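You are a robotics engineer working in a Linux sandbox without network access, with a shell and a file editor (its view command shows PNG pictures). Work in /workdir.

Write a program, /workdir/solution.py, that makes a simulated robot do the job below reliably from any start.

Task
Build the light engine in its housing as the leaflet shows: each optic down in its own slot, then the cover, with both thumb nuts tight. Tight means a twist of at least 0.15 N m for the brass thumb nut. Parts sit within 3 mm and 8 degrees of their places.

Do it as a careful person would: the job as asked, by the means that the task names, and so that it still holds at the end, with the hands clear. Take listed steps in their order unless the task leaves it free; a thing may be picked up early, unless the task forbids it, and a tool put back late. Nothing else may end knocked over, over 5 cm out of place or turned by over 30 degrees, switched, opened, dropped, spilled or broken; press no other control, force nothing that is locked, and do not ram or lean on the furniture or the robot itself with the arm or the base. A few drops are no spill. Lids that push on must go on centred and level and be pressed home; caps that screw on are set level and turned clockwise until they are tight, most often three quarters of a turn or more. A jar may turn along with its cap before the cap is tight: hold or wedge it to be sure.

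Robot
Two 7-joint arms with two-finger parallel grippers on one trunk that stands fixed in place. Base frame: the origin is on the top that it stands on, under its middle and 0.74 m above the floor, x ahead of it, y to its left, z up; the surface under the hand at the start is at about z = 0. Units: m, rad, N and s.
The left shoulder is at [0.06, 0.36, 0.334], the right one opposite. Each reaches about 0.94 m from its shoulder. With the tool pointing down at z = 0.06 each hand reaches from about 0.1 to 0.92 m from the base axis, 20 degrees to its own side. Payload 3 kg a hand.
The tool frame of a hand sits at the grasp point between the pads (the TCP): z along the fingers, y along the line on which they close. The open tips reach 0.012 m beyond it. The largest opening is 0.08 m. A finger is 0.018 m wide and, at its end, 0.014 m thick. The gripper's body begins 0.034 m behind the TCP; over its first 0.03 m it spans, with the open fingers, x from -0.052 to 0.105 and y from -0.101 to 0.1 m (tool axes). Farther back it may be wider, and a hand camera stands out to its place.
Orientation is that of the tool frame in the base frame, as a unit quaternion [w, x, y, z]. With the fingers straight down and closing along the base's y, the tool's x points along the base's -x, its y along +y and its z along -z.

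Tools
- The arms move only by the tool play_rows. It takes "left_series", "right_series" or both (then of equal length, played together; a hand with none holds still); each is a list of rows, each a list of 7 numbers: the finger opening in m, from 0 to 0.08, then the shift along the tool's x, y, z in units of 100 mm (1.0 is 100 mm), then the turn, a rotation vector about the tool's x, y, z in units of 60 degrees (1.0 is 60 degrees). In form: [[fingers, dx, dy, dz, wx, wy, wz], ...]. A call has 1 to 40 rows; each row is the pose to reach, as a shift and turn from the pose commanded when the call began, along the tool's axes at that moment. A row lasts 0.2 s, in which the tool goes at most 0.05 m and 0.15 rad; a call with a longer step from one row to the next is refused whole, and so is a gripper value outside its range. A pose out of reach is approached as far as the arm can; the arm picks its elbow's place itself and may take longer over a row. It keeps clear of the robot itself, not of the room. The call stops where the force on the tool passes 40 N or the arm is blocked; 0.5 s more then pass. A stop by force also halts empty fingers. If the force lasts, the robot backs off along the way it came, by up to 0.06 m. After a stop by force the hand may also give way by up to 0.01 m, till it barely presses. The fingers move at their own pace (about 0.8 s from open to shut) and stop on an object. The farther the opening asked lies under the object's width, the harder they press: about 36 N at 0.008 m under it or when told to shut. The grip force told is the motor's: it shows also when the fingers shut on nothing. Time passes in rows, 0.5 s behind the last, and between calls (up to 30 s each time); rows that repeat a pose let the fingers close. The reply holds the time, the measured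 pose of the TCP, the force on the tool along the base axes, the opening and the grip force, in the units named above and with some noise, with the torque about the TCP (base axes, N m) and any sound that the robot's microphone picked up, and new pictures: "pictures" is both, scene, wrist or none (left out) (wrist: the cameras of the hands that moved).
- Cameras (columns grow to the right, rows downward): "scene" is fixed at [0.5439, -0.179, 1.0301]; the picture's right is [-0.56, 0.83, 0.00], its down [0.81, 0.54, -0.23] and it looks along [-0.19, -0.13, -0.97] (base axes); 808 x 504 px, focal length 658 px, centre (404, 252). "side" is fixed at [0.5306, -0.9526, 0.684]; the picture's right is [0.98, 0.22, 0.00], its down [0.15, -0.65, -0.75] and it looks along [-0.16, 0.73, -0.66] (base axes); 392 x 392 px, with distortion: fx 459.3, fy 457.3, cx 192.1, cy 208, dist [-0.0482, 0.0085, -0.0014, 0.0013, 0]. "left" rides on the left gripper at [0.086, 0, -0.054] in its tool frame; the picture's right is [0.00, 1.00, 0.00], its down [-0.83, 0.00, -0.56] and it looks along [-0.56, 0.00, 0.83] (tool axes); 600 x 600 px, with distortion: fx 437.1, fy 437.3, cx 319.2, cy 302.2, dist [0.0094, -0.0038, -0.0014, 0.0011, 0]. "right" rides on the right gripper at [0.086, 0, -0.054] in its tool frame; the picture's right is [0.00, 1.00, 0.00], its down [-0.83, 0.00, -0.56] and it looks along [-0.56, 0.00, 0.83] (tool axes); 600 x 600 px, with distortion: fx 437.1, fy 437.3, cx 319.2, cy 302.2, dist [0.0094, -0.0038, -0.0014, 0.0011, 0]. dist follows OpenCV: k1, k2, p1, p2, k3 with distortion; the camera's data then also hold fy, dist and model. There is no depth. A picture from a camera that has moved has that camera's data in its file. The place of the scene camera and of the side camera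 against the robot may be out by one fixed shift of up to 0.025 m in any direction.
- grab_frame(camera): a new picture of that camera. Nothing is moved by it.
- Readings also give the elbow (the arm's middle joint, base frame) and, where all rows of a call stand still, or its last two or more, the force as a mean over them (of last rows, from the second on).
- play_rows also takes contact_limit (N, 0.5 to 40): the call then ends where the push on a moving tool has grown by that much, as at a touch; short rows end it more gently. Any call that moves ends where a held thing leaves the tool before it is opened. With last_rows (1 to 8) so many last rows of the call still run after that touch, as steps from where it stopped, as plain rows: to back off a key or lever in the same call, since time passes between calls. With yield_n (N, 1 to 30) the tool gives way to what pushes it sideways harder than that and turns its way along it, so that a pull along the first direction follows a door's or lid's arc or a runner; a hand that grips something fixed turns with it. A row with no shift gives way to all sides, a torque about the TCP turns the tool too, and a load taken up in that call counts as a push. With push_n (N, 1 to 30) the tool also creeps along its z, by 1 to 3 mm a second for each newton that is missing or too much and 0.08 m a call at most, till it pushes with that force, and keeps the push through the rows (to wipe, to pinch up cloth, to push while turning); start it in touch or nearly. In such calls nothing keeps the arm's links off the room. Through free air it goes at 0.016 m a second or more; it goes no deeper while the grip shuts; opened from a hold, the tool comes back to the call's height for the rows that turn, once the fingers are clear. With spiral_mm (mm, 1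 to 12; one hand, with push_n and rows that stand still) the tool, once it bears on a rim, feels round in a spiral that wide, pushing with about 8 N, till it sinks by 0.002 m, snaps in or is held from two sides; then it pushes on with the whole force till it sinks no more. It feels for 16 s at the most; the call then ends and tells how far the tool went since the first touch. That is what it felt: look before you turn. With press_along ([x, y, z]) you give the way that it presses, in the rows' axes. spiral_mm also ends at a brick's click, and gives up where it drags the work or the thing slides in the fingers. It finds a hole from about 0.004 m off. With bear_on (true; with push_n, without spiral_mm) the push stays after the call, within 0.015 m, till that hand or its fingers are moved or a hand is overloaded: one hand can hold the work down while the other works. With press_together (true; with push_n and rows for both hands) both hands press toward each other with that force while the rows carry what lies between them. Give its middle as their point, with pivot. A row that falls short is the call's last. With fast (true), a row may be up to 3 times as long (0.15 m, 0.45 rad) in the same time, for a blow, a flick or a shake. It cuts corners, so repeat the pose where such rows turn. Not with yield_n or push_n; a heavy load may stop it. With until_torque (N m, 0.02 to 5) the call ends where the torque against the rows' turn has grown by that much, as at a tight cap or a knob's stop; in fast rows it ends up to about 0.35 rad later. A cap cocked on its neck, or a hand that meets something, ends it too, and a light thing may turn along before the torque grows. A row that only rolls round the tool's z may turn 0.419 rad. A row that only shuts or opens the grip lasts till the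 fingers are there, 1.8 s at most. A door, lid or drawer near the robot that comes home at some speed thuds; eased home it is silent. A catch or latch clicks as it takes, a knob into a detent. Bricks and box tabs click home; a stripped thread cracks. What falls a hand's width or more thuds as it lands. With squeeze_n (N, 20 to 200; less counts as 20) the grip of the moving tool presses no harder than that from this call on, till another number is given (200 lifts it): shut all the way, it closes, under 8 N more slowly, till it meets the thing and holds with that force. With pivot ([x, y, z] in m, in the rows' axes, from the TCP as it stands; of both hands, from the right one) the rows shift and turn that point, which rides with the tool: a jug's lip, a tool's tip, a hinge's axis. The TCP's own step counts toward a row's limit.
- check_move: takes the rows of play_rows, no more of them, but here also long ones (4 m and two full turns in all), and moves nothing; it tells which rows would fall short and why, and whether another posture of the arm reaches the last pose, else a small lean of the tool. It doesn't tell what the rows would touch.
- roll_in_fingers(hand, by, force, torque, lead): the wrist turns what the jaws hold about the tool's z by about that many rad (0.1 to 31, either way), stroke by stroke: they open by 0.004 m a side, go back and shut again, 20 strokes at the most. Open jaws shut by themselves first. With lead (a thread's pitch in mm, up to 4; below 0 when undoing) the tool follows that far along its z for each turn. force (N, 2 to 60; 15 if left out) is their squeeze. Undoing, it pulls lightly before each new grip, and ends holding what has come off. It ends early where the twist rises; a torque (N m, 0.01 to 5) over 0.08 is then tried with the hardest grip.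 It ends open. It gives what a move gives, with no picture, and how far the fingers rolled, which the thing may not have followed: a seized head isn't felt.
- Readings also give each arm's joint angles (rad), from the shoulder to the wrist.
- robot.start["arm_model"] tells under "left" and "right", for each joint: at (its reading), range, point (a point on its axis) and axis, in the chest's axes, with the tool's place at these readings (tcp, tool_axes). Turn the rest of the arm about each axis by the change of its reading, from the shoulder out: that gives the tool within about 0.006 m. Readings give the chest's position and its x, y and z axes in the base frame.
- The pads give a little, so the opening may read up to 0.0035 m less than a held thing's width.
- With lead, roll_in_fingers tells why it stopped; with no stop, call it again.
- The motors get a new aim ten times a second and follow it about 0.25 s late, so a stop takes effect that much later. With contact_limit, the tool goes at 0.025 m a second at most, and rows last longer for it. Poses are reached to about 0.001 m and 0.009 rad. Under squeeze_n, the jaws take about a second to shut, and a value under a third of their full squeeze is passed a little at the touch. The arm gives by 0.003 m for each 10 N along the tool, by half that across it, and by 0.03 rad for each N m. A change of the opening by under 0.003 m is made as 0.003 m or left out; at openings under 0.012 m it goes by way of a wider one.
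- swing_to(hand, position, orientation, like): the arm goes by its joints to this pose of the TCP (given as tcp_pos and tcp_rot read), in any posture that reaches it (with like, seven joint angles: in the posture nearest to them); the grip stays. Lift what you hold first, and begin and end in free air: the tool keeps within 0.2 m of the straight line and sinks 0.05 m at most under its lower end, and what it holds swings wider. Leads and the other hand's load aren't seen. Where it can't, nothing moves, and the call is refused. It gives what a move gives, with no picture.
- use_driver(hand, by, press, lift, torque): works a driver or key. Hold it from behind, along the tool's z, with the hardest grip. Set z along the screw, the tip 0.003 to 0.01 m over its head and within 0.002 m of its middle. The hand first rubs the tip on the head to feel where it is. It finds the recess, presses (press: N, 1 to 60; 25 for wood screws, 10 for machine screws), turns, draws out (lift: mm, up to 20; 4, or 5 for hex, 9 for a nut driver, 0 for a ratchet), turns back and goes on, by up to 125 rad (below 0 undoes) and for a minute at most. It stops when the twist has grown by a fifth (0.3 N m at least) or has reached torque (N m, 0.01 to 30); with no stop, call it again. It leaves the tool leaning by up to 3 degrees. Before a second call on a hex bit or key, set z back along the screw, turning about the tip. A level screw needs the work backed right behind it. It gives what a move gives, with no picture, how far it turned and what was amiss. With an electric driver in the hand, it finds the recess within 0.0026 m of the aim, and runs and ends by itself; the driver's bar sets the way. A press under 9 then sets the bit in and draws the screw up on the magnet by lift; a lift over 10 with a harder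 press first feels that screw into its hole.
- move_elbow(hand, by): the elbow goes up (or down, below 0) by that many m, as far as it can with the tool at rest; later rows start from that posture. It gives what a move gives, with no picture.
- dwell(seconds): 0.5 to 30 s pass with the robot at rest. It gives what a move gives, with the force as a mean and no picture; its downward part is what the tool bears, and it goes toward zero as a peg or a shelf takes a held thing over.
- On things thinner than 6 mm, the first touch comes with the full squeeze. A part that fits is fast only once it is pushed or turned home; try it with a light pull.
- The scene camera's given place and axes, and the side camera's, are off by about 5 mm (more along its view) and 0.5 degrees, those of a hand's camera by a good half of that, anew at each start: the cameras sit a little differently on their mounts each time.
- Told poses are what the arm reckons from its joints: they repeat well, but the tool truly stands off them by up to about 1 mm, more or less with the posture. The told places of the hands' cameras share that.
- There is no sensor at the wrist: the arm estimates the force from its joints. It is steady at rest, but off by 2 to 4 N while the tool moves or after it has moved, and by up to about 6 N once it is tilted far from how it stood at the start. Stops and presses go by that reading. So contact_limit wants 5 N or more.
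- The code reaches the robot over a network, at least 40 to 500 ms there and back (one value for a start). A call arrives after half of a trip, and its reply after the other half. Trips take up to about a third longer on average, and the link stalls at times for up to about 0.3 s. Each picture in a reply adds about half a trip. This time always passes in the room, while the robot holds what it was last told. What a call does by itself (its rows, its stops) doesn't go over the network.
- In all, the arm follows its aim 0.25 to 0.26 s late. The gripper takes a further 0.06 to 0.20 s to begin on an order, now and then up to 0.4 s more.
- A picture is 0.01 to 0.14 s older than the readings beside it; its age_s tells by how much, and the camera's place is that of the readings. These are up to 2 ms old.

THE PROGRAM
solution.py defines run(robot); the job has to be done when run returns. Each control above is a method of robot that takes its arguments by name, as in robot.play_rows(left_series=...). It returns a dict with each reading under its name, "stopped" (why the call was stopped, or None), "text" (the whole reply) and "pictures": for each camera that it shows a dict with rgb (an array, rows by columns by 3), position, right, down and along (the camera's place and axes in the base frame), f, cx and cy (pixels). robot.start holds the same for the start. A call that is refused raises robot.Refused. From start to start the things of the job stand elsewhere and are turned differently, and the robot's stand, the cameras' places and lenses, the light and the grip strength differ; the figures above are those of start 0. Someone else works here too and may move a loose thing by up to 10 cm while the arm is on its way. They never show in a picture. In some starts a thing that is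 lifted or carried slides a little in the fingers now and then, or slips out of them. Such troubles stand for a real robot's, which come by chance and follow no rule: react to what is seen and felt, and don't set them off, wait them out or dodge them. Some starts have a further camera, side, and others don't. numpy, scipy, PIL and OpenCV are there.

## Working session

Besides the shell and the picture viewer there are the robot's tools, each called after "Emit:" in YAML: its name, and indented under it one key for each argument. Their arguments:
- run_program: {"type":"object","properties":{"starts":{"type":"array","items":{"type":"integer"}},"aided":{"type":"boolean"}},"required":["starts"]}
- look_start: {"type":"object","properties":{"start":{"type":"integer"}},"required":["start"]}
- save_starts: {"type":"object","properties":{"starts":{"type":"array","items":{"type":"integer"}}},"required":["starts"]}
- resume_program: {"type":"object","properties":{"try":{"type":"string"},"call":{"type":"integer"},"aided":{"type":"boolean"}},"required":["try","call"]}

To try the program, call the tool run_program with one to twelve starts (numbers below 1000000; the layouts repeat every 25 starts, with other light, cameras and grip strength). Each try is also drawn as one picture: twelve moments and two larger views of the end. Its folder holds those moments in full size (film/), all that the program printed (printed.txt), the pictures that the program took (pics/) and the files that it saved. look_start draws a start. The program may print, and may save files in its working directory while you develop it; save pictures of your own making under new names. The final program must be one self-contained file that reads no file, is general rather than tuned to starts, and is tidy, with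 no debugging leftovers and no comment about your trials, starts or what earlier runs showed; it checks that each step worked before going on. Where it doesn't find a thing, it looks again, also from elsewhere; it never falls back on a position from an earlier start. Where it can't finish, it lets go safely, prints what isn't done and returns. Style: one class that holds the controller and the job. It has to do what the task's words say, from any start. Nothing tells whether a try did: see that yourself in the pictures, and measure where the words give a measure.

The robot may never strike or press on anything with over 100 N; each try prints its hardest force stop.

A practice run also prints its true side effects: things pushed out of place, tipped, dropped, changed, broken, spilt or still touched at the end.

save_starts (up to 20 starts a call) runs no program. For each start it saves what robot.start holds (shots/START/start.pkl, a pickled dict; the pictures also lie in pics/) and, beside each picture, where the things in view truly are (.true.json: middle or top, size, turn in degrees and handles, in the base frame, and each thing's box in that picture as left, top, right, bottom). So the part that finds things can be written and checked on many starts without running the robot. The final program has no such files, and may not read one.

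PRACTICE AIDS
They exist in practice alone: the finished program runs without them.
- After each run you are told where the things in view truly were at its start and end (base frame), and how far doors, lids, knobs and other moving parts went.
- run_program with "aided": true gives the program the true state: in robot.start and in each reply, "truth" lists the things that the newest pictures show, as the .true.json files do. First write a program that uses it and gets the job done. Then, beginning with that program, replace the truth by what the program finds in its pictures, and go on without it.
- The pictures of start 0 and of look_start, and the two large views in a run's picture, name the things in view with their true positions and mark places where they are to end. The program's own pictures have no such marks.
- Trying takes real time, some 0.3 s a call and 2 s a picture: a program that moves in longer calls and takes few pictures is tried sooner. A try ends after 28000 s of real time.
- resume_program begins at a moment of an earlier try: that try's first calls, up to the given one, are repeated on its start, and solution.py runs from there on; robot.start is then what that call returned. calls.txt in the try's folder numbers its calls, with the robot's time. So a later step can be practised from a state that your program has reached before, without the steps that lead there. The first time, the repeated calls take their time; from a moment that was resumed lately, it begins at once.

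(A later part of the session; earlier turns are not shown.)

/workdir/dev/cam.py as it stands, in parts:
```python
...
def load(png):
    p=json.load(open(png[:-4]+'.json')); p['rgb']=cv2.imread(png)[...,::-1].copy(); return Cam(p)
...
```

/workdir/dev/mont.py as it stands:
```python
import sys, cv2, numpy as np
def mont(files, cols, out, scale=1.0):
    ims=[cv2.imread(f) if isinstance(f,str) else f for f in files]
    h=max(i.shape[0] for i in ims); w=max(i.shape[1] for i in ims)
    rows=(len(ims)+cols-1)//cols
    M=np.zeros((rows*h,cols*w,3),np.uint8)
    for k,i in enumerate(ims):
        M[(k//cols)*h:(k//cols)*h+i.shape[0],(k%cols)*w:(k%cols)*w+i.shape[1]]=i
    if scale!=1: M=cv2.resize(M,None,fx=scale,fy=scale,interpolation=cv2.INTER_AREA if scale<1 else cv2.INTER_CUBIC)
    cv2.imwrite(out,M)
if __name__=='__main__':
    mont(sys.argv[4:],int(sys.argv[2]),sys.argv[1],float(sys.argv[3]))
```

View /workdir/view/m1.png

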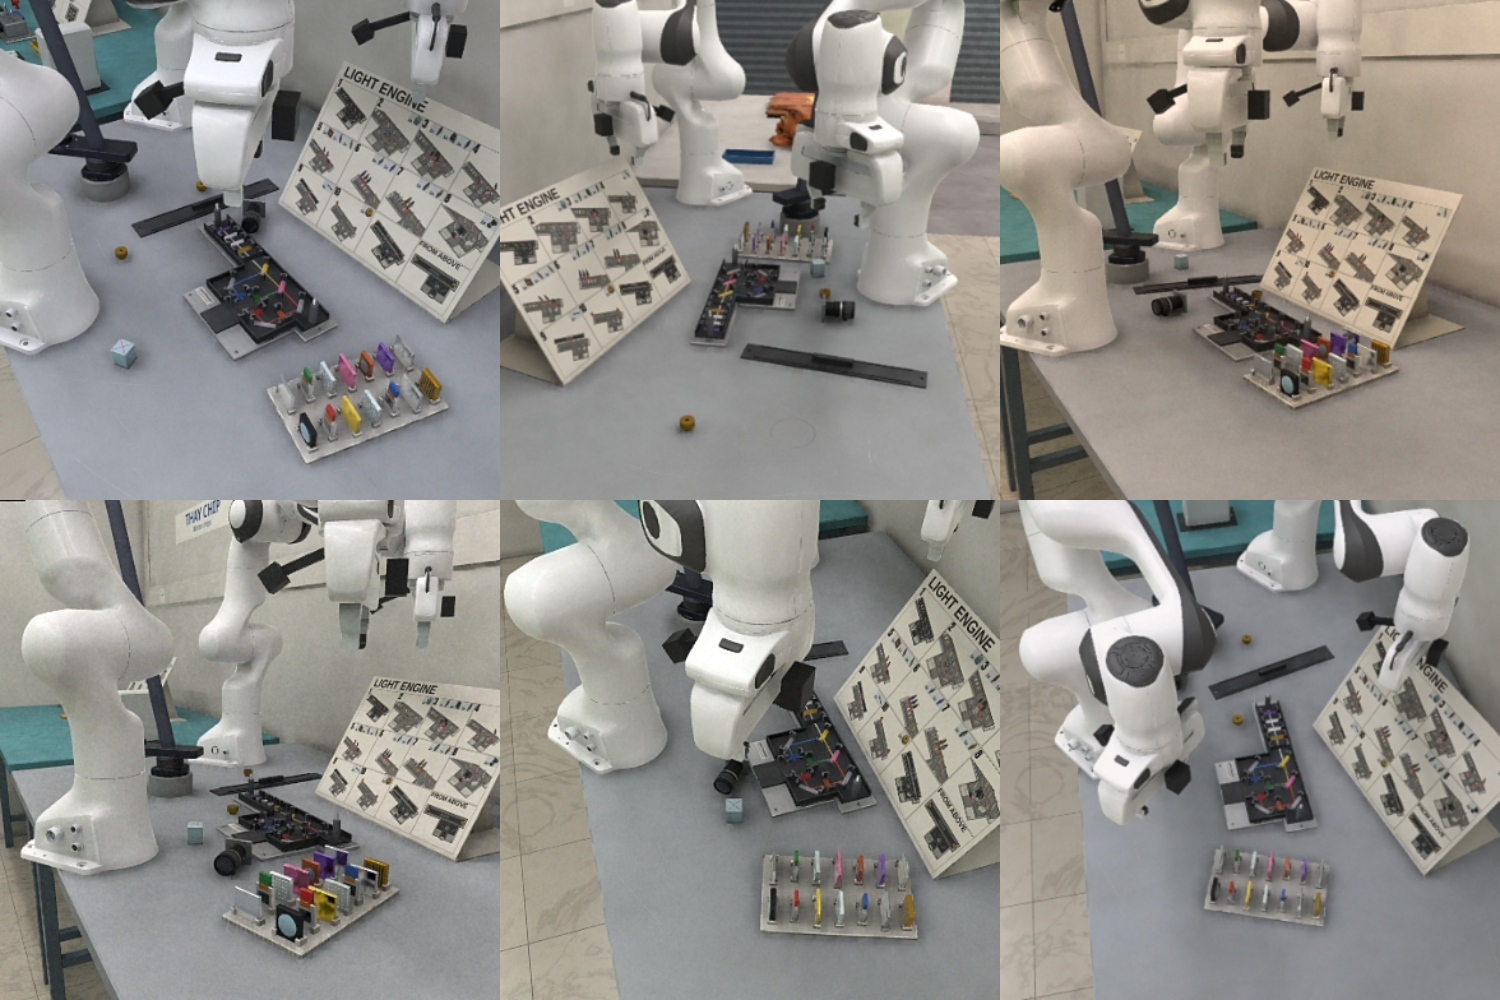

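```bash
cd /workdir; mkdir -p src; cat > src/a_geom.py <<'E'
"""Builds the light engine: sixteen optics into their slots, the cover, two thumb nuts.

Every thing is described by a few convex solids. These serve to find it in a
picture, to fit its outline there, and to keep hands and loads clear of it.
Lengths are in millimetres, angles in degrees, poses are 4 x 4 matrices.
"""

from itertools import product
from types import SimpleNamespace as Record

import cv2
import numpy as np
from numpy.linalg import inv, norm
from scipy.optimize import least_squares
from scipy.spatial.transform import Rotation

# ---------------------------------------------------------------- geometry

CORNERS = np.array(list(product((-1.0, 1.0), repeat=3)))
DOWN = np.diag([-1.0, 1.0, -1.0, 1.0])


def shift(x=0.0, y=0.0, z=0.0):
    pose = np.eye(4)
    pose[:3, 3] = x, y, z
    return pose


def turn(axis, degrees):
    i, j = {"x": (1, 2), "y": (2, 0), "z": (0, 1)}[axis]
    cos, sin = np.cos(np.radians(degrees)), np.sin(np.radians(degrees))
    pose = np.eye(4)
    pose[i, i], pose[i, j], pose[j, i], pose[j, j] = cos, -sin, sin, cos
    return pose


def level(x, y, z=0.0, yaw=0.0):
    return shift(x, y, z) @ turn("z", yaw)


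def nudge(step):
    """The pose of a shift and a rotation vector, given as six numbers."""
    pose = shift(*step[:3])
    pose[:3, :3] = Rotation.from_rotvec(step[3:], degrees=True).as_matrix()
    return pose


def carry(pose, points):
    return np.asarray(points) @ pose[:3, :3].T + pose[:3, 3]


def unit(vectors):
    return vectors / np.maximum(norm(vectors, axis=-1, keepdims=True), 1e-9)


def yaw_of(pose):
    return np.degrees(np.arctan2(pose[1, 0], pose[0, 0]))


def distance(a, b):
    return norm(a[:3, 3] - b[:3, 3])


def angle(a, b):
    return np.degrees(np.arccos(np.clip((np.sum(a[:3, :3] * b[:3, :3]) - 1) / 2, -1, 1)))


def boxes_of(shape, pose):
    """Boxes are a pair of arrays: their poses and their half sizes."""
    return pose @ shape.frames, shape.halves


def joined(groups):
    groups = [(np.zeros((0, 4, 4)), np.zeros((0, 3))), *groups]
    return np.concatenate([g[0] for g in groups]), np.concatenate([g[1] for g in groups])


def clearance(these, those, enough=40.0):
    """A lower bound of the gap between two sets of boxes, by separating axes."""
    (frames_a, halves_a), (frames_b, halves_b) = these, those
    apart = frames_a[:, None, :3, 3] - frames_b[None, :, :3, 3]
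    outside = np.abs(np.einsum("abi,bij->abj", apart, frames_b[:, :3, :3])) - halves_b
    rough = norm(np.maximum(outside, 0), axis=2) - norm(halves_a, axis=1)[:, None]
    a, b = np.nonzero(rough < enough)
    if not len(a):
        return enough
    axes_a, axes_b = frames_a[a, :3, :3], frames_b[b, :3, :3]
    rows_a, rows_b = axes_a.transpose(0, 2, 1), axes_b.transpose(0, 2, 1)
    crossed = np.cross(rows_a[:, :, None], rows_b[:, None]).reshape(-1, 9, 3)
    axes = np.concatenate([rows_a, rows_b, unit(crossed + 1e-7)], axis=1)
    gaps = (np.abs(axes @ apart[a, b, :, None])
            - np.abs(axes @ axes_a) @ halves_a[a, :, None]
            - np.abs(axes @ axes_b) @ halves_b[b, :, None])
    return min(enough, gaps.max(axis=(1, 2)).min())


def blocked(eye, points, boxes, margin=0.0):
    """Tells for each box and each point whether the box stands between it and the eye."""
    result = np.zeros((len(boxes[0]), len(points)), bool)
    rays = (points - eye).T
    for row, frame, half in zip(result, *boxes):
        origin = ((eye - frame[:3, 3]) @ frame[:3, :3])[:, None]
        pace = 1 / (frame[:3, :3].T @ rays + 1e-9)
        middle, spread = -origin * pace, (half + margin)[:, None] * np.abs(pace)
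        enters, leaves = (middle - spread).max(axis=0), (middle + spread).min(axis=0)
        row[:] = (enters < leaves) & (enters < 1) & (leaves > 0)
    return result


E
cat > src/b_shapes.py <<'E'
# ---------------------------------------------------------------- shapes

# Colours are ratios to the colour of the table.
BLACK, DARK, GREY, WHITE = (.22, .22, .22), (.4, .4, .4), (.65, .67, .65), (1.45, 1.45, 1.45)
SILVER, GLASS, CYAN = (1.3, 1.32, 1.28), (1.2, 1.3, 1.3), (1.05, 1.27, 1.27)
BEIGE, PAPER, BRASS = (1.2, 1.15, 1.05), (1.25, 1.21, 1.06), (1.15, .8, .18)
RED, GREEN, BLUE = (1.25, .28, .28), (.28, .8, .36), (.25, .45, .95)
ORANGE, PINK = (1.1, .5, .25), (1.4, .65, .9)
YELLOW, PURPLE = (1.4, 1.15, .25), (.65, .35, 1.0)


def solid(frame, half, points, colour, outline):
    """outline is None, "plain", or "bright" for paint that is lighter than its ground."""
    return Record(frame=frame, half=np.array(half, float), points=carry(frame, points),
                  colour=colour, outline=outline)


def block(xs, ys, zs, colour=GREY, outline=None, bevel=0.0, at=np.eye(4)):
    low, high = np.sort([xs, ys, zs]).T
    half = (high - low) / 2
    points = np.concatenate([CORNERS * (half - bevel * (1 - axis)) for axis in np.eye(3)])
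    return solid(at @ shift(*(low + half)), half, np.unique(points, axis=0), colour, outline)


def drum(radius, zs, colour=GREY, outline=None, at=np.eye(4)):
    half = (zs[1] - zs[0]) / 2
    points = [(radius * np.cos(a), radius * np.sin(a), z)
              for a in np.radians(np.arange(0, 360, 10)) for z in (-half, half)]
    return solid(at @ shift(z=zs[0] + half), (radius, radius, half), points, colour, outline)


def column(radius, zs, at=np.eye(4)):
    """An eight-sided stand-in for a round obstacle."""
    return [block(span(2 * radius), span(.83 * radius), zs, at=at @ turn("z", yaw))
            for yaw in (0, 45, 90, 135)]


def span(size):
    return -size / 2, size / 2


def shape(solids, period=360):
    """period is the turn about z after which the shape looks the same; 0 if it is round."""
    points = np.concatenate([s.points for s in solids])
    return Record(solids=solids, period=period, points=points,
                  middle=(points.min(axis=0) + points.max(axis=0)) / 2,
                  frames=np.array([s.frame for s in solids]),
                  halves=np.array([s.half for s in solids]))


# Flat optics: width, thickness and colour.
PLATES = {
    "red panel": (28, 6, RED), "green panel": (28, 6, GREEN), "blue panel": (28, 6, BLUE),
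    "mirror": (42, 5, SILVER), "relay lens": (28, 6, ORANGE),
    "pink splitter": (42, 5, PINK), "yellow splitter": (42, 5, YELLOW),
    "lens array": (36, 6, GLASS), "ultraviolet filter": (36, 5, PURPLE),
    "condenser": (36, 8, BLACK), "converter": (36, 8, BRASS),
}
FLOOR, GUIDE_TOP, POST_TOP, STUD_TOP = 12.0, 27.0, 50.5, 63.0
COVER_THICKNESS = 4.0

# The leaflet's steps in order, each with its place in the housing. The housing's
# origin lies under the prism; x runs away from the lamp, y away from the objective.
STEPS = [
    ("prism", level(0, 0, FLOOR)),
    ("red panel", level(24, 0, FLOOR, 90)),
    ("green panel", level(0, 24, FLOOR)),
    ("blue panel", level(-24, 0, FLOOR, 90)),
    ("mirror", level(-53, 0, FLOOR, -45)),
    ("mirror", level(53, 0, FLOOR, 45)),
    ("mirror", level(53, 68, FLOOR, -45)),
    ("relay lens", level(53, 34, FLOOR)),
    ("pink splitter", level(0, 68, FLOOR, -45)),
    ("yellow splitter", level(-53, 68, FLOOR, -45)),
    ("lens array", level(-170, 68, FLOOR, 90)),
    ("lens array", level(-146, 68, FLOOR, 90)),
    ("ultraviolet filter", level(-194, 68, FLOOR, 90)),
    ("condenser", level(-96, 68, FLOOR, 90)),
    ("converter", level(-122, 68, FLOOR, 90)),
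    ("objective", level(0, -52.5, FLOOR)),
    ("cover", level(-62, 68, POST_TOP)),
    ("nut", level(-211, 68, POST_TOP + COVER_THICKNESS)),
    ("nut", level(87, 68, POST_TOP + COVER_THICKNESS)),
]

# The rack has a holder made to measure for each flat optic.
RACK_ROWS = {
    -33: ("mirror", "green panel", "lens array", "pink splitter", "relay lens",
          "ultraviolet filter", "mirror"),
    33: ("condenser", "red panel", "yellow splitter", "lens array", "blue panel",
         "mirror", "converter"),
}
HOLDERS = [(name, level(x, 32 * (index - 3), 8))
           for x, row in RACK_ROWS.items() for index, name in enumerate(row)]


def guides(width, thickness, height, at, colour):
    return [block((side * (width / 2 - 3.7), side * (width / 2 + 3.3)), span(thickness + 6.6),
                  (0, height), colour, at=at) for side in (-1, 1)]


def plate_solids(name, at=np.eye(4)):
    width, thickness, colour = PLATES[name]
    if "panel" in name:
        return [block(span(width), span(thickness), (0, 36), WHITE, "plain", .6, at),
                block(span(16), span(thickness), (36, 51), colour, "plain", .6, at)]
    return [block(span(width), span(thickness), (0, 38), colour, "plain", .6, at)]


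def housing_shape():
    solids = [block((-232, 109), (37, 99), (0, 8), WHITE, bevel=1.2),
              block((-82, 82), (-75, 37), (0, 8), WHITE, bevel=1.2),
              block((-219, 96), (41, 95), (8, FLOOR), DARK),
              block((-79, 79), (-33, 41), (8, FLOOR), DARK),
              block((-26, 26), (-75, -33), (8, FLOOR), DARK, "plain", .5)]
    walls = [((-219, 96), (92, 95)), ((-219, -76), (41, 44)), ((76, 96), (41, 44)),
             ((-79, -76), (-33, 41)), ((76, 79), (-33, 41)),
             ((-79, -27), (-33, -30)), ((27, 79), (-33, -30))]
    solids += [block(xs, ys, (FLOOR, 22), BLACK) for xs, ys in walls]
    beams = [((-189, -176), (67, 69), WHITE), ((-164, -152), (67, 69), WHITE),
             ((-140, -129), (67, 69), WHITE), ((-115, -103), (67, 69), WHITE),
             ((-89, -62), (67, 69), WHITE), ((-44, -9), (67, 69), YELLOW),
             ((9, 44), (67, 69), RED), ((-54, -52), (9, 59), BLUE), ((-1, 1), (30, 59), GREEN),
             ((52, 54), (9, 28), RED), ((52, 54), (40, 59), RED),
             ((-44, -30), (-1, 1), BLUE), ((30, 44), (-1, 1), RED)]
    solids += [block(xs, ys, (FLOOR + .1, FLOOR + .1), colour, "bright") for xs, ys, colour in beams]
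    for name, place in STEPS:
        if name in PLATES:
            width, thickness, colour = PLATES[name]
            solids += guides(width, thickness, GUIDE_TOP - FLOOR, place, DARK)
            if colour is not BLACK:
                solids.append(block(span(width), span(thickness + 3), (.2, .2), colour, "bright", at=place))
        elif name == "nut":
            foot = shift(*place[:2, 3])
            solids += [drum(6.5, (FLOOR, POST_TOP), DARK, at=foot),
                       drum(2.5, (POST_TOP, STUD_TOP), SILVER, at=foot)]
    solids += guides(44, 5, GUIDE_TOP - FLOOR, level(0, -24.5, FLOOR), DARK)
    solids += [block((8.3, 16.3), (8.3, 16.3), (FLOOR, 19), DARK, at=turn("z", yaw))
               for yaw in (0, 90, 180, 270)]
    return shape(solids)


def rack_shape(filled):
    solids = [block(span(128), span(224), (0, 8), BEIGE, "plain", 1.2)]
    for name, place in HOLDERS:
        solids += plate_solids(name, place) if filled else guides(*PLATES[name][:2], 9, place, BEIGE)
    return shape(solids)


def hand_shape(gap):
    """The gripper in the tool frame: the fingers first, then its body and camera."""
    fingers = [block(span(width), (side * (gap / 2 + inner), side * (gap / 2 + outer)), zs)
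               for side in (-1, 1)
               for width, inner, outer, zs in ((18, 0, 14.5, (-7, 12)), (19, 8, 20, (-16, -7)),
                                               (21, 10, 27, (-36, -16)))]
    body = [block(span(42), span(202), (-50, -34)), block(span(50), span(206), (-125, -50)),
            block((-52, 0), span(38), (-88, -42)),
            block((-16, 16), span(34), (-24, 3), at=shift(86, 0, -54) @ turn("y", -34)),
            block((20, 92), span(14), (-100, -68))]
    return Record(frames=np.array([s.frame for s in fingers + body]),
                  halves=np.array([s.half for s in fingers + body]))


FINGER_BOXES = 6
HOUSING, RACK, FULL_RACK = housing_shape(), rack_shape(False), rack_shape(True)
LEAFLET = shape([block(span(420), (0, 297), (-2, 0), PAPER, "plain", at=shift(z=6) @ turn("x", 57))])
MAST = shape(column(50, (0, 50)) + [block((-125, 45), span(70), (50, 125)),
                                    block((-110, -62), span(48), (125, 1000))])
ARM_BASE = shape(column(76, (0, 140)) + column(66, (140, 400)) + [block((-155, 0), span(190), (0, 80))])


def pinch(point, axis, width, cost=0.0):
    """A way to hold a part: the pads meet at the point, closing along the axis."""
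    return Record(point=np.array(point, float), axis=np.array(axis, float), width=width, cost=cost)


def part_kinds():
    """For each kind of part its shape, its pinches and how deep it sinks into its place."""
    across, through = (1, 0, 0), (0, 1, 0)
    kinds = {}
    for name, (width, thickness, _) in PLATES.items():
        height, edges = (47, 16) if "panel" in name else (32, width)
        pinches = [pinch((0, y, height), across, edges, abs(y)) for y in (0, -3, 3)]
        pinches += [pinch((x, 0, height), through, thickness, 12 + abs(x)) for x in (0, -3, 3)]
        kinds[name] = Record(shape=shape(plate_solids(name), 180), pinches=pinches, depth=15)
    cross = [block(span(33), span(.1), (34.1, 34.1), PINK, at=turn("z", yaw)) for yaw in (45, 135)]
    kinds["prism"] = Record(
        shape=shape([block(span(26), span(26), (0, 34), CYAN, "plain", .6), *cross], 90),
        pinches=[pinch((0, 0, 26), axis, 26) for axis in (across, through)], depth=7)
    barrel = shift(z=20) @ turn("x", -90)
    kinds["objective"] = Record(
        shape=shape([block(span(44), (25.5, 30.5), (0, 40), GREY, "plain", .8),
                     drum(13.5, (9.5, 25.5), BLACK, "plain", barrel),
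                     drum(15.5, (-6, 9.5), BLACK, "plain", barrel),
                     drum(17, (-30.5, -6), BLACK, "plain", barrel)]),
        pinches=[pinch((0, -15, 22), across, 34), pinch((0, 28, 32), across, 44, 10)], depth=15)
    kinds["cover"] = Record(
        shape=shape([block(span(316), span(46), (0, COVER_THICKNESS), DARK, "plain"),
                     block(span(70), span(8), (COVER_THICKNESS, 18), DARK, "plain", 1.2)], 180),
        pinches=[pinch((0, 0, 15), through, 8)], depth=13)
    kinds["nut"] = Record(
        shape=shape([drum(11, (5, 16), BRASS, "plain"), drum(7, (0, 5), BRASS, "plain")], 0),
        pinches=[pinch((0, 0, 13), turn("z", yaw)[:3, 0], 22) for yaw in range(0, 180, 15)], depth=9)
    return kinds


KINDS = part_kinds()

E
cat > src/c_vision.py <<'E'
# ---------------------------------------------------------------- vision


def project(view, points, frame=None):
    """Pixels of points in the base frame."""
    frame = view.frame if frame is None else frame
    local = (points - frame[:3, 3]) @ frame[:3, :3]
    depth = np.maximum(local[..., 2], 1.0)
    x, y = local[..., 0] / depth, local[..., 1] / depth
    k1, k2, p1, p2, k3 = view.dist
    u, v = np.clip(x, -1, 1), np.clip(y, -1, 1)
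    r = u * u + v * v
    gain = 1 + r * (k1 + r * (k2 + r * k3))
    return np.stack([view.fx * (x * gain + 2 * p1 * u * v + p2 * (r + 2 * u * u)) + view.cx,
                     view.fy * (y * gain + p1 * (r + 2 * v * v) + 2 * p2 * u * v) + view.cy], axis=-1)


def inside(view, pixels, border=3):
    size = np.array(view.image.shape[1::-1])
    return ((pixels > border) & (pixels < size - 1 - border)).all(axis=-1)


def colours_at(image, pixels):
    return cv2.remap(image, pixels.astype(np.float32), None, cv2.INTER_LINEAR,
                     borderMode=cv2.BORDER_REPLICATE)


def tones(ratios):
    """Lightness and two hues, all of them zero for the bare table."""
    red, green, blue = np.moveaxis(np.log((np.asarray(ratios, np.float32) + .25) / 1.25), -1, 0)
    return np.stack([(red + green + blue) / 3, 2 * (red - green), red + green - 2 * blue], axis=-1)


def plan_view(view, centre, radius, cell, covered):
    """The picture laid onto the table, as tones; what the covered boxes hide is blanked."""
    steps = np.arange(-int(radius / cell), int(radius / cell) + 1) * cell
    grid = np.stack(np.broadcast_arrays(centre[0] + steps, centre[1] + steps[:, None], 0.0), axis=-1)
    eye = view.frame[:3, 3]
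    pixels = project(view, grid)
    seen = inside(view, pixels) & (norm(grid[..., :2] - eye[:2], axis=-1) < 1.7 * eye[2])
    thin = max(1, round(4 / cell))
    clear = seen[::thin, ::thin].copy()
    clear[clear] = ~blocked(eye, grid[::thin, ::thin][clear], covered, 3.0).any(axis=0)
    seen &= np.kron(clear, np.ones((thin, thin), bool))[:len(steps), :len(steps)]
    if seen.sum() < 100:
        return None
    blur = max(.4, .4 * cell * view.fx / eye[2])
    flat = colours_at(cv2.GaussianBlur(view.image, (0, 0), blur), pixels)
    values = tones(flat / view.table)
    bare = seen & (np.abs(values[..., 0]) < .4) & (norm(values[..., 1:], axis=-1) < .12)
    window = (int(120 / cell),) * 2
    share = cv2.blur(bare.astype(np.float32), window)[..., None]
    values -= cv2.blur(values * bare[..., None], window) / (share + .02)
    return Record(values=values * seen[..., None], grid=grid, cell=cell, eye=eye, seen=seen)


def sketch(form, pose, plan, anchor, half):
    """Draws a shape as the plan view would show it; gives its tones and the area around it."""
    image = np.zeros((2 * half + 1, 2 * half + 1, 4), np.float32)
    eye = plan.eye
    points = carry(pose, form.points)
    cast = eye[:2] + (points[:, :2] - eye[:2]) * eye[2] / np.maximum(eye[2] - points[:, 2:], 20)
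    pixels = np.round(((cast - anchor) / plan.cell + half) * 16).astype(np.int32)
    groups = np.split(pixels, np.cumsum([len(s.points) for s in form.solids])[:-1])
    paints = tones([s.colour for s in form.solids]).tolist()
    centres = carry(pose, form.frames[:, :3, 3])
    for index in np.argsort(centres[:, 2] - .001 * norm(centres - eye, axis=1)):
        cv2.fillConvexPoly(image, cv2.convexHull(groups[index]), (*paints[index], 1), cv2.LINE_8, 4)
    area = cv2.dilate(image[..., 3], cv2.getStructuringElement(cv2.MORPH_ELLIPSE, (9, 9)))
    return cv2.GaussianBlur(image[..., :3], (0, 0), .6), area


def detect(view, form, centre, radius, covered, rest=np.eye(4)):
    """Seeks a shape that rests on the table; gives (likeness, pose) pairs, the best first."""
    points = carry(rest, form.points)
    size, height = norm(points[:, :2], axis=1).max(), min(points[:, 2].max(), 50)
    cell = float(np.clip(size / 20, 1.5, 5))
    half = int((size + 1.5 * height) / cell) + 6
    tile = int(np.clip(3 * cell * view.frame[2, 3] / height, 20, 250) / cell)
    plan = plan_view(view, centre, radius + (half + 2) * cell, cell, covered)
    if plan is None:
        return []
    energy = np.sum(plan.values ** 2, axis=-1)
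    stir = cv2.blur(energy, (int(size / cell) + 1,) * 2)
    last = len(energy) - half - 1

    def match(row, col, reach, yaws):
        top, left = max(row - reach, half), max(col - reach, half)
        window = np.s_[top - half:min(row + reach, last) + half + 1,
                       left - half:min(col + reach, last) + half + 1]
        anchor, found = plan.grid[row, col, :2], []
        for yaw in yaws:
            image, area = sketch(form, level(*anchor, 0, yaw) @ rest, plan, anchor, half)
            shared = cv2.matchTemplate(plan.values[window], image, cv2.TM_CCORR)
            total = cv2.matchTemplate(energy[window], area, cv2.TM_CCORR) + np.sum(image ** 2)
            _, best, _, (x, y) = cv2.minMaxLoc(2 * shared / total)
            found.append((best, top + y, left + x, yaw))
        return max(found)

    pace = float(np.clip(1200 / size, 7.5, 22.5))
    starts = range(min(half + tile, len(energy) // 2), last + tile, 2 * tile)
    rough = [match(min(row, last), min(col, last), tile, np.arange(0, max(form.period, 1), pace))
             for row, col in product(starts, repeat=2)
             if stir[max(row - tile, 0):row + tile, max(col - tile, 0):col + tile].max() > .012]
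    results = []
    for _, row, col, yaw in sorted(rough, reverse=True)[:4]:
        likeness, row, col, yaw = match(row, col, 6, yaw + pace * np.linspace(-.75, .75, 7))
        results.append((likeness, level(*plan.grid[row, col], yaw) @ rest))
    return sorted(results, key=lambda result: -result[0])


def outline_samples(view, form, pose, covered):
    """Visible points on the outlines of a shape's solids, with their outward normals."""
    points, normals, owners = [], [], []
    for index, piece in enumerate(form.solids):
        if not piece.outline:
            continue
        corners = project(view, carry(pose, piece.points))
        ring = cv2.convexHull(corners.astype(np.float32), returnPoints=False)[:, 0]
        starts, ends = piece.points[ring], piece.points[np.roll(ring, -1)]
        lengths = norm(ends - starts, axis=1)
        pitch = 4 * distance(pose @ piece.frame, view.frame) / view.fx
        marks = np.arange(pitch / 2, lengths.sum(), pitch)
        side = np.searchsorted(np.cumsum(lengths), marks)
        share = ((np.cumsum(lengths)[side] - marks) / lengths[side])[:, None]
        keep = (lengths[side] > 11.5) | (piece.outline != "bright")
        points.append((starts[side] * share + ends[side] * (1 - share))[keep])
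        normals.append(unit(ends - starts)[side][keep])
        owners.append(np.full(keep.sum(), index))
    points, tangents, owners = map(np.concatenate, (points, normals, owners))
    world, eye = carry(pose, points), view.frame[:3, 3]
    pixels = project(view, world)
    normals = unit(project(view, carry(pose, points + tangents)) - pixels)[:, ::-1] * (1, -1)
    own = blocked(eye, world, boxes_of(form, pose), -.05)
    own[owners, np.arange(len(owners))] = False
    keep = inside(view, pixels) & ~own.any(axis=0) & ((world - eye) @ view.frame[:3, 2] > 20)
    keep[keep] = ~blocked(eye, world[keep] + 2 * unit(eye - world[keep]), covered, .5).any(axis=0)
    bright = np.array([s.outline == "bright" for s in form.solids])[owners]
    return Record(points=points[keep], pixels=pixels[keep], normals=normals[keep], bright=bright[keep])


def edge_strengths(view, samples, offsets):
    """How sharply the picture changes at each offset along each sample's normal."""
    reach = np.r_[offsets[0] - 1, offsets[0] - .5, offsets, offsets[-1] + .5, offsets[-1] + 1]
    line = samples.pixels[:, None] + reach[:, None] * samples.normals[:, None]
    along = (samples.normals[:, ::-1] * (1, -1))[:, None]
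    profile = np.mean([colours_at(view.image, line + k * along) for k in (-2, -1, 0, 1, 2)], axis=0)
    profile = np.sqrt(profile / view.table + .1)
    change = profile[:, :-4] - profile[:, 4:]
    lighter = change.mean(axis=2)
    strength = np.sqrt(lighter ** 2 + 2 * np.sum((change - lighter[..., None]) ** 2, axis=2))
    return np.where(samples.bright[:, None] & (lighter < 0), 0, strength)


def edge_peaks(strength, offsets):
    """The exact offset of each local maximum, and its worth from 0 to 1."""
    before, here, after = strength[:, :-2], strength[:, 1:-1], strength[:, 2:]
    peak = (here >= before) & (here > after) & (here > .012)
    exact = offsets[1:-1] + .25 * (before - after) / np.minimum(before - 2 * here + after, -1e-6) * peak
    rival = cv2.dilate(here, np.ones((1, 13), np.uint8))
    return exact, peak * here / (here + .03) * np.sqrt(here / (rival + 1e-6))


def fit(views, form, pose, slack, covered, axes=np.eye(4)):
    """Moves a shape until its outline lies on the edges in the pictures.

    slack holds the doubt about the pose along and about the given axes. The result
    tells the pose, the share of the outline that met an edge, and the matches.
    """
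    pivot = axes.copy()
    pivot[:3, 3] = carry(pose, form.middle)
    slack = np.asarray(slack, float)
    dice = np.random.default_rng(0)
    step, result = np.zeros(6), Record(pose=pose, support=0.0, count=0, matches=[])
    for stage in range(4):
        current = pivot @ nudge(step * slack) @ inv(pivot) @ pose
        seen = [(v, outline_samples(v, form, current, joined([covered, v.robot]))) for v in views]
        seen = [(view, samples) for view, samples in seen if len(samples.points)]
        if sum(len(samples.points) for _, samples in seen) < 12:
            return result
        moves = [pivot @ nudge((step + .01 * e) * slack) @ inv(pivot) @ pose for e in np.eye(6)]
        slopes = np.concatenate([
            np.stack([np.sum((project(view, carry(m, s.points)) - s.pixels) * s.normals, axis=1)
                      for m in moves], axis=1) * 100 for view, s in seen])
        spread = (1.0, .3, 0, 0)[stage]
        reach = int(np.clip(2.5 * spread * norm(slopes, axis=1).max(), 6, 60))
        offsets = np.arange(-reach, reach + .1, .5)
        exact, worth = edge_peaks(np.concatenate([edge_strengths(*pair, offsets) for pair in seen]), offsets)
        rows, change = np.arange(len(worth)), np.zeros(6)
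        for scale, blur in ((spread, 1.8), (spread / 3, 1.2), (spread / 8, .8)) if spread else ():
            field = np.max([np.roll(worth, k, axis=1) * np.exp(-(k / 2 / blur) ** 2 / 2)
                            for k in range(-8, 9)], axis=0)
            field[:, [0, -1]] = 0
            trials = np.vstack([change, change + scale * dice.standard_normal((3000, 6))])
            some = rows[::len(rows) // 300 + 1]
            cells = np.clip(np.round(2 * (trials @ slopes[some].T + reach)) - 1, 0, worth.shape[1] - 1)
            merit = field[some, cells.astype(int)].mean(axis=1)
            change = trials[np.argmax(merit - .004 * np.sum((step + trials)[:, slack > 0] ** 2, axis=1))]
        for width in (1.5, 1.0, .7, .7):
            misses = exact - (slopes @ change)[:, None]
            best = np.argmax(worth * np.exp(-(misses / (2 * width)) ** 2 / 2), axis=1)
            miss, target = misses[rows, best], exact[rows, best]
            weight = worth[rows, best] / (1 + (miss / width) ** 2) ** 2
            normal = slopes.T @ (slopes * weight[:, None]) + np.eye(6)
            change = np.linalg.solve(normal, slopes.T @ (weight * target) - step)
        step = step + change
    met = (np.abs(miss) < 1.2) & (worth[rows, best] > .3)
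    cuts = np.cumsum([len(samples.points) for _, samples in seen])[:-1]
    matches = [Record(view=view, points=s.points[ok], normals=s.normals[ok],
                      pixels=(s.pixels + offset[:, None] * s.normals)[ok])
               for (view, s), ok, offset in zip(seen, np.split(met, cuts), np.split(target, cuts))]
    return Record(pose=pivot @ nudge(step * slack) @ inv(pivot) @ pose, support=met.mean(),
                  count=len(met), matches=matches, doubt=np.sqrt(np.diag(inv(normal))) * slack)


E
cat > dev/off.py <<'E'
import json,glob,time,sys,pickle
for f in ('a_geom','b_shapes','c_vision'): exec(compile(open(f'/workdir/src/{f}.py').read(),f,'exec'))
sys.path.insert(0,'/workdir/dev')
from mont import mont
np.set_printoptions(precision=2,suppress=True,linewidth=170)
MOUNT=shift(86,0,-54); MOUNT[:3,:3]=np.array([[0,1,0],[-.827,0,-.5622],[-.5622,0,.827]]).T
NONE=joined([])
def mk(png,delta=np.eye(4),gap=80,table=None):
    p=json.load(open(png[:-4]+'.json')); im=cv2.imread(png)[...,::-1].astype(np.float32)
    T=shift(*np.array(p['position'])*1e3); T[:3,:3]=Rotation.from_matrix(np.array([p['right'],p['down'],p['along']]).T).as_matrix()
    v=Record(image=im,told=T,frame=T@delta,fx=p['f'],fy=p.get('fy',p['f']),cx=p['cx'],cy=p['cy'],dist=p.get('dist',[0]*5),robot=NONE)
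    v.table=np.median(im.reshape(-1,3),0) if table is None else np.array(table,np.float32)
    if 'left' in png or 'right' in png:
        v.tool=T@inv(MOUNT); b=boxes_of(hand_shape(gap),v.tool); v.robot=(b[0][:6],b[1][:6])
    return v
def ps(T):
    e=Rotation.from_matrix(T[:3,:3]).as_euler('xyz',degrees=True); return '[%.2f %.2f %.2f | %.2f %.2f %.2f]'%(*T[:3,3],*e)
def draw(v,items,z=1,cov=NONE):
    im=cv2.resize(v.image[...,::-1].clip(0,255).astype(np.uint8),None,fx=z,fy=z,interpolation=cv2.INTER_CUBIC)
    for form,T in items:
        for p in outline_samples(v,form,T,joined([cov,v.robot])).pixels: cv2.circle(im,tuple(np.round(((p+.5)*z-.5)*4).astype(int).tolist()),3,(0,255,0),-1,8,2)
    return im
E
cat > dev/t1.py <<'E'
from off import *
ims=[]
for s in range(25):
    v=mk(f'/workdir/shots/{s}/pics/000_scene.png')
    g=np.stack(np.broadcast_arrays(np.arange(100,600,10.),np.arange(-500,500,10.)[:,None],0.),-1); px=project(v,g)
    c=colours_at(v.image,px)[inside(v,px)]; v.table=np.median(c,0)
    t=time.time(); r=detect(v,HOUSING,(350,0),600,NONE); t1=time.time()-t
    f=fit([v],HOUSING,r[0][1],(4,4,0,0,0,1.5),NONE)
    k=detect(v,FULL_RACK,f.pose[:2,3],450,boxes_of(HOUSING,f.pose)); kf=fit([v],FULL_RACK,k[0][1],(4,4,0,0,0,2),NONE)
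    print(s,v.table,[round(a,2) for a,b in r],ps(f.pose),round(f.support,2),[round(a,2) for a,b in k],ps(inv(f.pose)@kf.pose),round(kf.support,2),round(t1,1),round(time.time()-t,1))
E
cd dev; python3 t1.py
```

```text
0 [121.35 126.   132.97] [0.81, 0.42, 0.41, 0.39] [381.11 -301.71 0.00 | 0.00 0.00 -44.72] 0.77 [0.5, 0.2, 0.19, 0.19] [231.30 31.84 0.00 | 0.00 0.00 -9.10] 0.64 2.1 3.0
1 [123.29 121.62 119.12] [0.79, 0.53, 0.48, 0.44] [261.19 192.34 0.00 | 0.00 0.00 -134.51] 0.95 [0.5, 0.19, 0.17, 0.14] [206.90 -28.73 0.00 | 0.00 0.00 -2.37] 0.87 2.9 3.8
2 [124.47 135.04 145.75] [0.8, 0.38, 0.37, 0.36] [363.48 -312.65 0.00 | 0.00 0.00 -44.77] 0.79 [0.55, 0.23, 0.23, 0.22] [189.50 -66.51 0.00 | 0.00 0.00 -23.44] 0.82 2.2 3.1
3 [117.63 118.97 120.74] [0.8, 0.48, 0.37, 0.32] [360.00 -271.48 0.00 | 0.00 0.00 -45.46] 0.87 [0.49, 0.26, 0.25, 0.23] [195.48 22.42 0.00 | 0.00 0.00 5.44] 0.86 2.7 3.5
4 [144.84 151.35 149.81] [0.79, 0.53, 0.53, 0.52] [375.87 -277.79 0.00 | 0.00 0.00 -45.25] 0.97 [0.53, 0.23, 0.17, 0.17] [228.80 47.77 -0.00 | 0.00 0.00 -32.57] 0.84 2.6 3.5
5 [127.77 131.68 130.37] [0.82, 0.49, 0.44, 0.44] [280.36 -206.49 -0.00 | 0.00 0.00 -45.24] 1.0 [0.55, 0.19, 0.19, 0.16] [240.43 -82.91 0.00 | 0.00 0.00 18.28] 0.9 2.9 3.7
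6 [125.61 135.   143.09] [0.81, 0.41, 0.4, 0.34] [378.76 -268.25 0.00 | 0.00 0.00 -45.11] 0.99 [0.53, 0.19, 0.17, 0.12] [251.28 -12.23 -0.00 | 0.00 0.00 4.76] 0.87 2.2 3.2
7 [113.98 111.23 112.03] [0.81, 0.43, 0.33, 0.32] [372.87 -278.18 0.00 | 0.00 0.00 -45.14] 0.94 [0.54, 0.26, 0.26, 0.2] [247.53 -28.51 0.00 | 0.00 0.00 -19.94] 0.91 2.2 3.2
8 [115.16 125.15 129.84] [0.85, 0.58, 0.47, 0.41] [373.69 -279.16 0.00 | 0.00 0.00 -45.21] 0.91 [0.55, 0.22, 0.19, 0.14] [232.78 -42.66 0.00 | 0.00 0.00 27.88] 0.81 2.8 3.6
9 [115.47 119.2  116.9 ] [0.82, 0.48, 0.38, 0.38] [378.53 -300.27 0.00 | 0.00 0.00 -45.99] 0.97 [0.56, 0.26, 0.23, 0.21] [218.80 -25.02 0.00 | 0.00 0.00 -19.91] 0.92 2.7 3.5
10 [131.97 128.16 125.09] [0.81, 0.46, 0.39, 0.35] [373.12 -280.76 -0.00 | 0.00 0.00 -45.08] 0.99 [0.53, 0.24, 0.19, 0.18] [232.51 -61.93 0.00 | 0.00 0.00 14.85] 0.84 2.1 3.0
11 [127.95 129.12 133.32] [0.82, 0.55, 0.5, 0.48] [274.60 -219.92 0.00 | 0.00 0.00 -45.53] 1.0 [0.54, 0.21, 0.18, 0.16] [254.57 57.00 0.00 | 0.00 0.00 -2.71] 0.95 2.9 3.8
12 [117.98 122.54 125.64] [0.75, 0.53, 0.45, 0.44] [380.92 -293.96 0.00 | 0.00 0.00 -45.77] 0.96 [0.57, 0.28, 0.23, 0.17] [253.32 3.85 0.00 | 0.00 0.00 -16.88] 0.9 2.6 3.6
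13 [90.38 91.65 91.68] [0.85, 0.46, 0.44, 0.38] [345.99 -246.32 0.00 | 0.00 0.00 -45.16] 0.96 [0.64, 0.23, 0.19, 0.19] [231.27 38.18 -0.00 | 0.00 0.00 -13.35] 0.88 2.8 3.8
14 [136.   141.22 143.75] [0.77, 0.44, 0.44, 0.43] [362.64 -249.57 0.00 | 0.00 0.00 -45.41] 0.99 [0.48, 0.27, 0.23, 0.18] [258.40 15.39 0.00 | 0.00 0.00 -32.38] 0.92 2.1 2.9
15 [152.59 152.16 156.51] [0.84, 0.48, 0.46, 0.36] [372.84 -266.33 0.00 | 0.00 0.00 -45.04] 0.95 [0.58, 0.24, 0.2, 0.17] [248.71 39.26 0.00 | 0.00 0.00 -8.72] 0.87 2.6 3.4
16 [114.03 115.95 117.62] [0.82, 0.49, 0.42, 0.39] [363.85 -301.88 0.00 | 0.00 0.00 -45.85] 0.98 [0.52, 0.26, 0.22, 0.19] [256.16 85.97 -0.00 | 0.00 0.00 -7.95] 0.89 2.5 3.3
17 [121.08 123.38 124.33] [0.85, 0.43, 0.42, 0.39] [380.63 -276.46 0.00 | 0.00 0.00 -45.20] 0.99 [0.53, 0.24, 0.23, 0.18] [247.79 33.16 0.00 | 0.00 0.00 -7.04] 0.88 2.0 2.8
18 [144.71 143.97 143.93] [0.8, 0.47, 0.38, 0.34] [359.29 -283.46 0.00 | 0.00 0.00 -45.39] 0.93 [0.49, 0.3, 0.25, 0.19] [257.26 -12.21 0.00 | 0.00 0.00 31.11] 0.8 2.1 3.1
19 [152.1  131.11 121.63] [0.57, 0.52, 0.49, 0.39] [-46.11 56.73 0.00 | 0.00 0.00 154.91] 0.34 [0.23, 0.22, 0.21, 0.13] [42.28 511.86 0.00 | 0.00 0.00 -0.45] 0.33 2.5 3.4
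20 [111.05 117.01 119.38] [0.81, 0.47, 0.41, 0.32] [369.90 -260.93 0.00 | 0.00 0.00 -45.29] 0.98 [0.55, 0.24, 0.23, 0.17] [216.24 30.89 0.00 | 0.00 0.00 9.39] 0.92 2.8 3.7
21 [125.78 127.73 130.62] [0.82, 0.48, 0.45, 0.45] [353.10 -279.45 0.00 | 0.00 0.00 -45.02] 0.99 [0.37, 0.22, 0.17, 0.16] [263.60 -8.21 0.00 | 0.00 0.00 -22.98] 0.79 2.8 3.7
22 [123.64 130.34 137.23] [0.82, 0.44, 0.43, 0.37] [352.29 -280.55 -0.00 | 0.00 0.00 -45.13] 0.99 [0.55, 0.26, 0.22, 0.18] [211.02 -24.52 0.00 | 0.00 0.00 -2.68] 0.86 2.7 3.6
23 [106.51 113.62 119.95] [0.76, 0.43, 0.41, 0.39] [385.68 -284.65 0.00 | 0.00 0.00 -45.07] 0.98 [0.55, 0.26, 0.23, 0.21] [196.89 28.27 0.00 | 0.00 0.00 -2.62] 0.88 2.1 3.0
24 [122.55 125.38 130.18] [0.81, 0.45, 0.37, 0.36] [356.97 -280.37 0.00 | 0.00 0.00 -45.11] 0.94 [0.55, 0.27, 0.27, 0.21] [259.64 4.73 0.00 | 0.00 0.00 -31.66] 0.81 2.8 3.9
```

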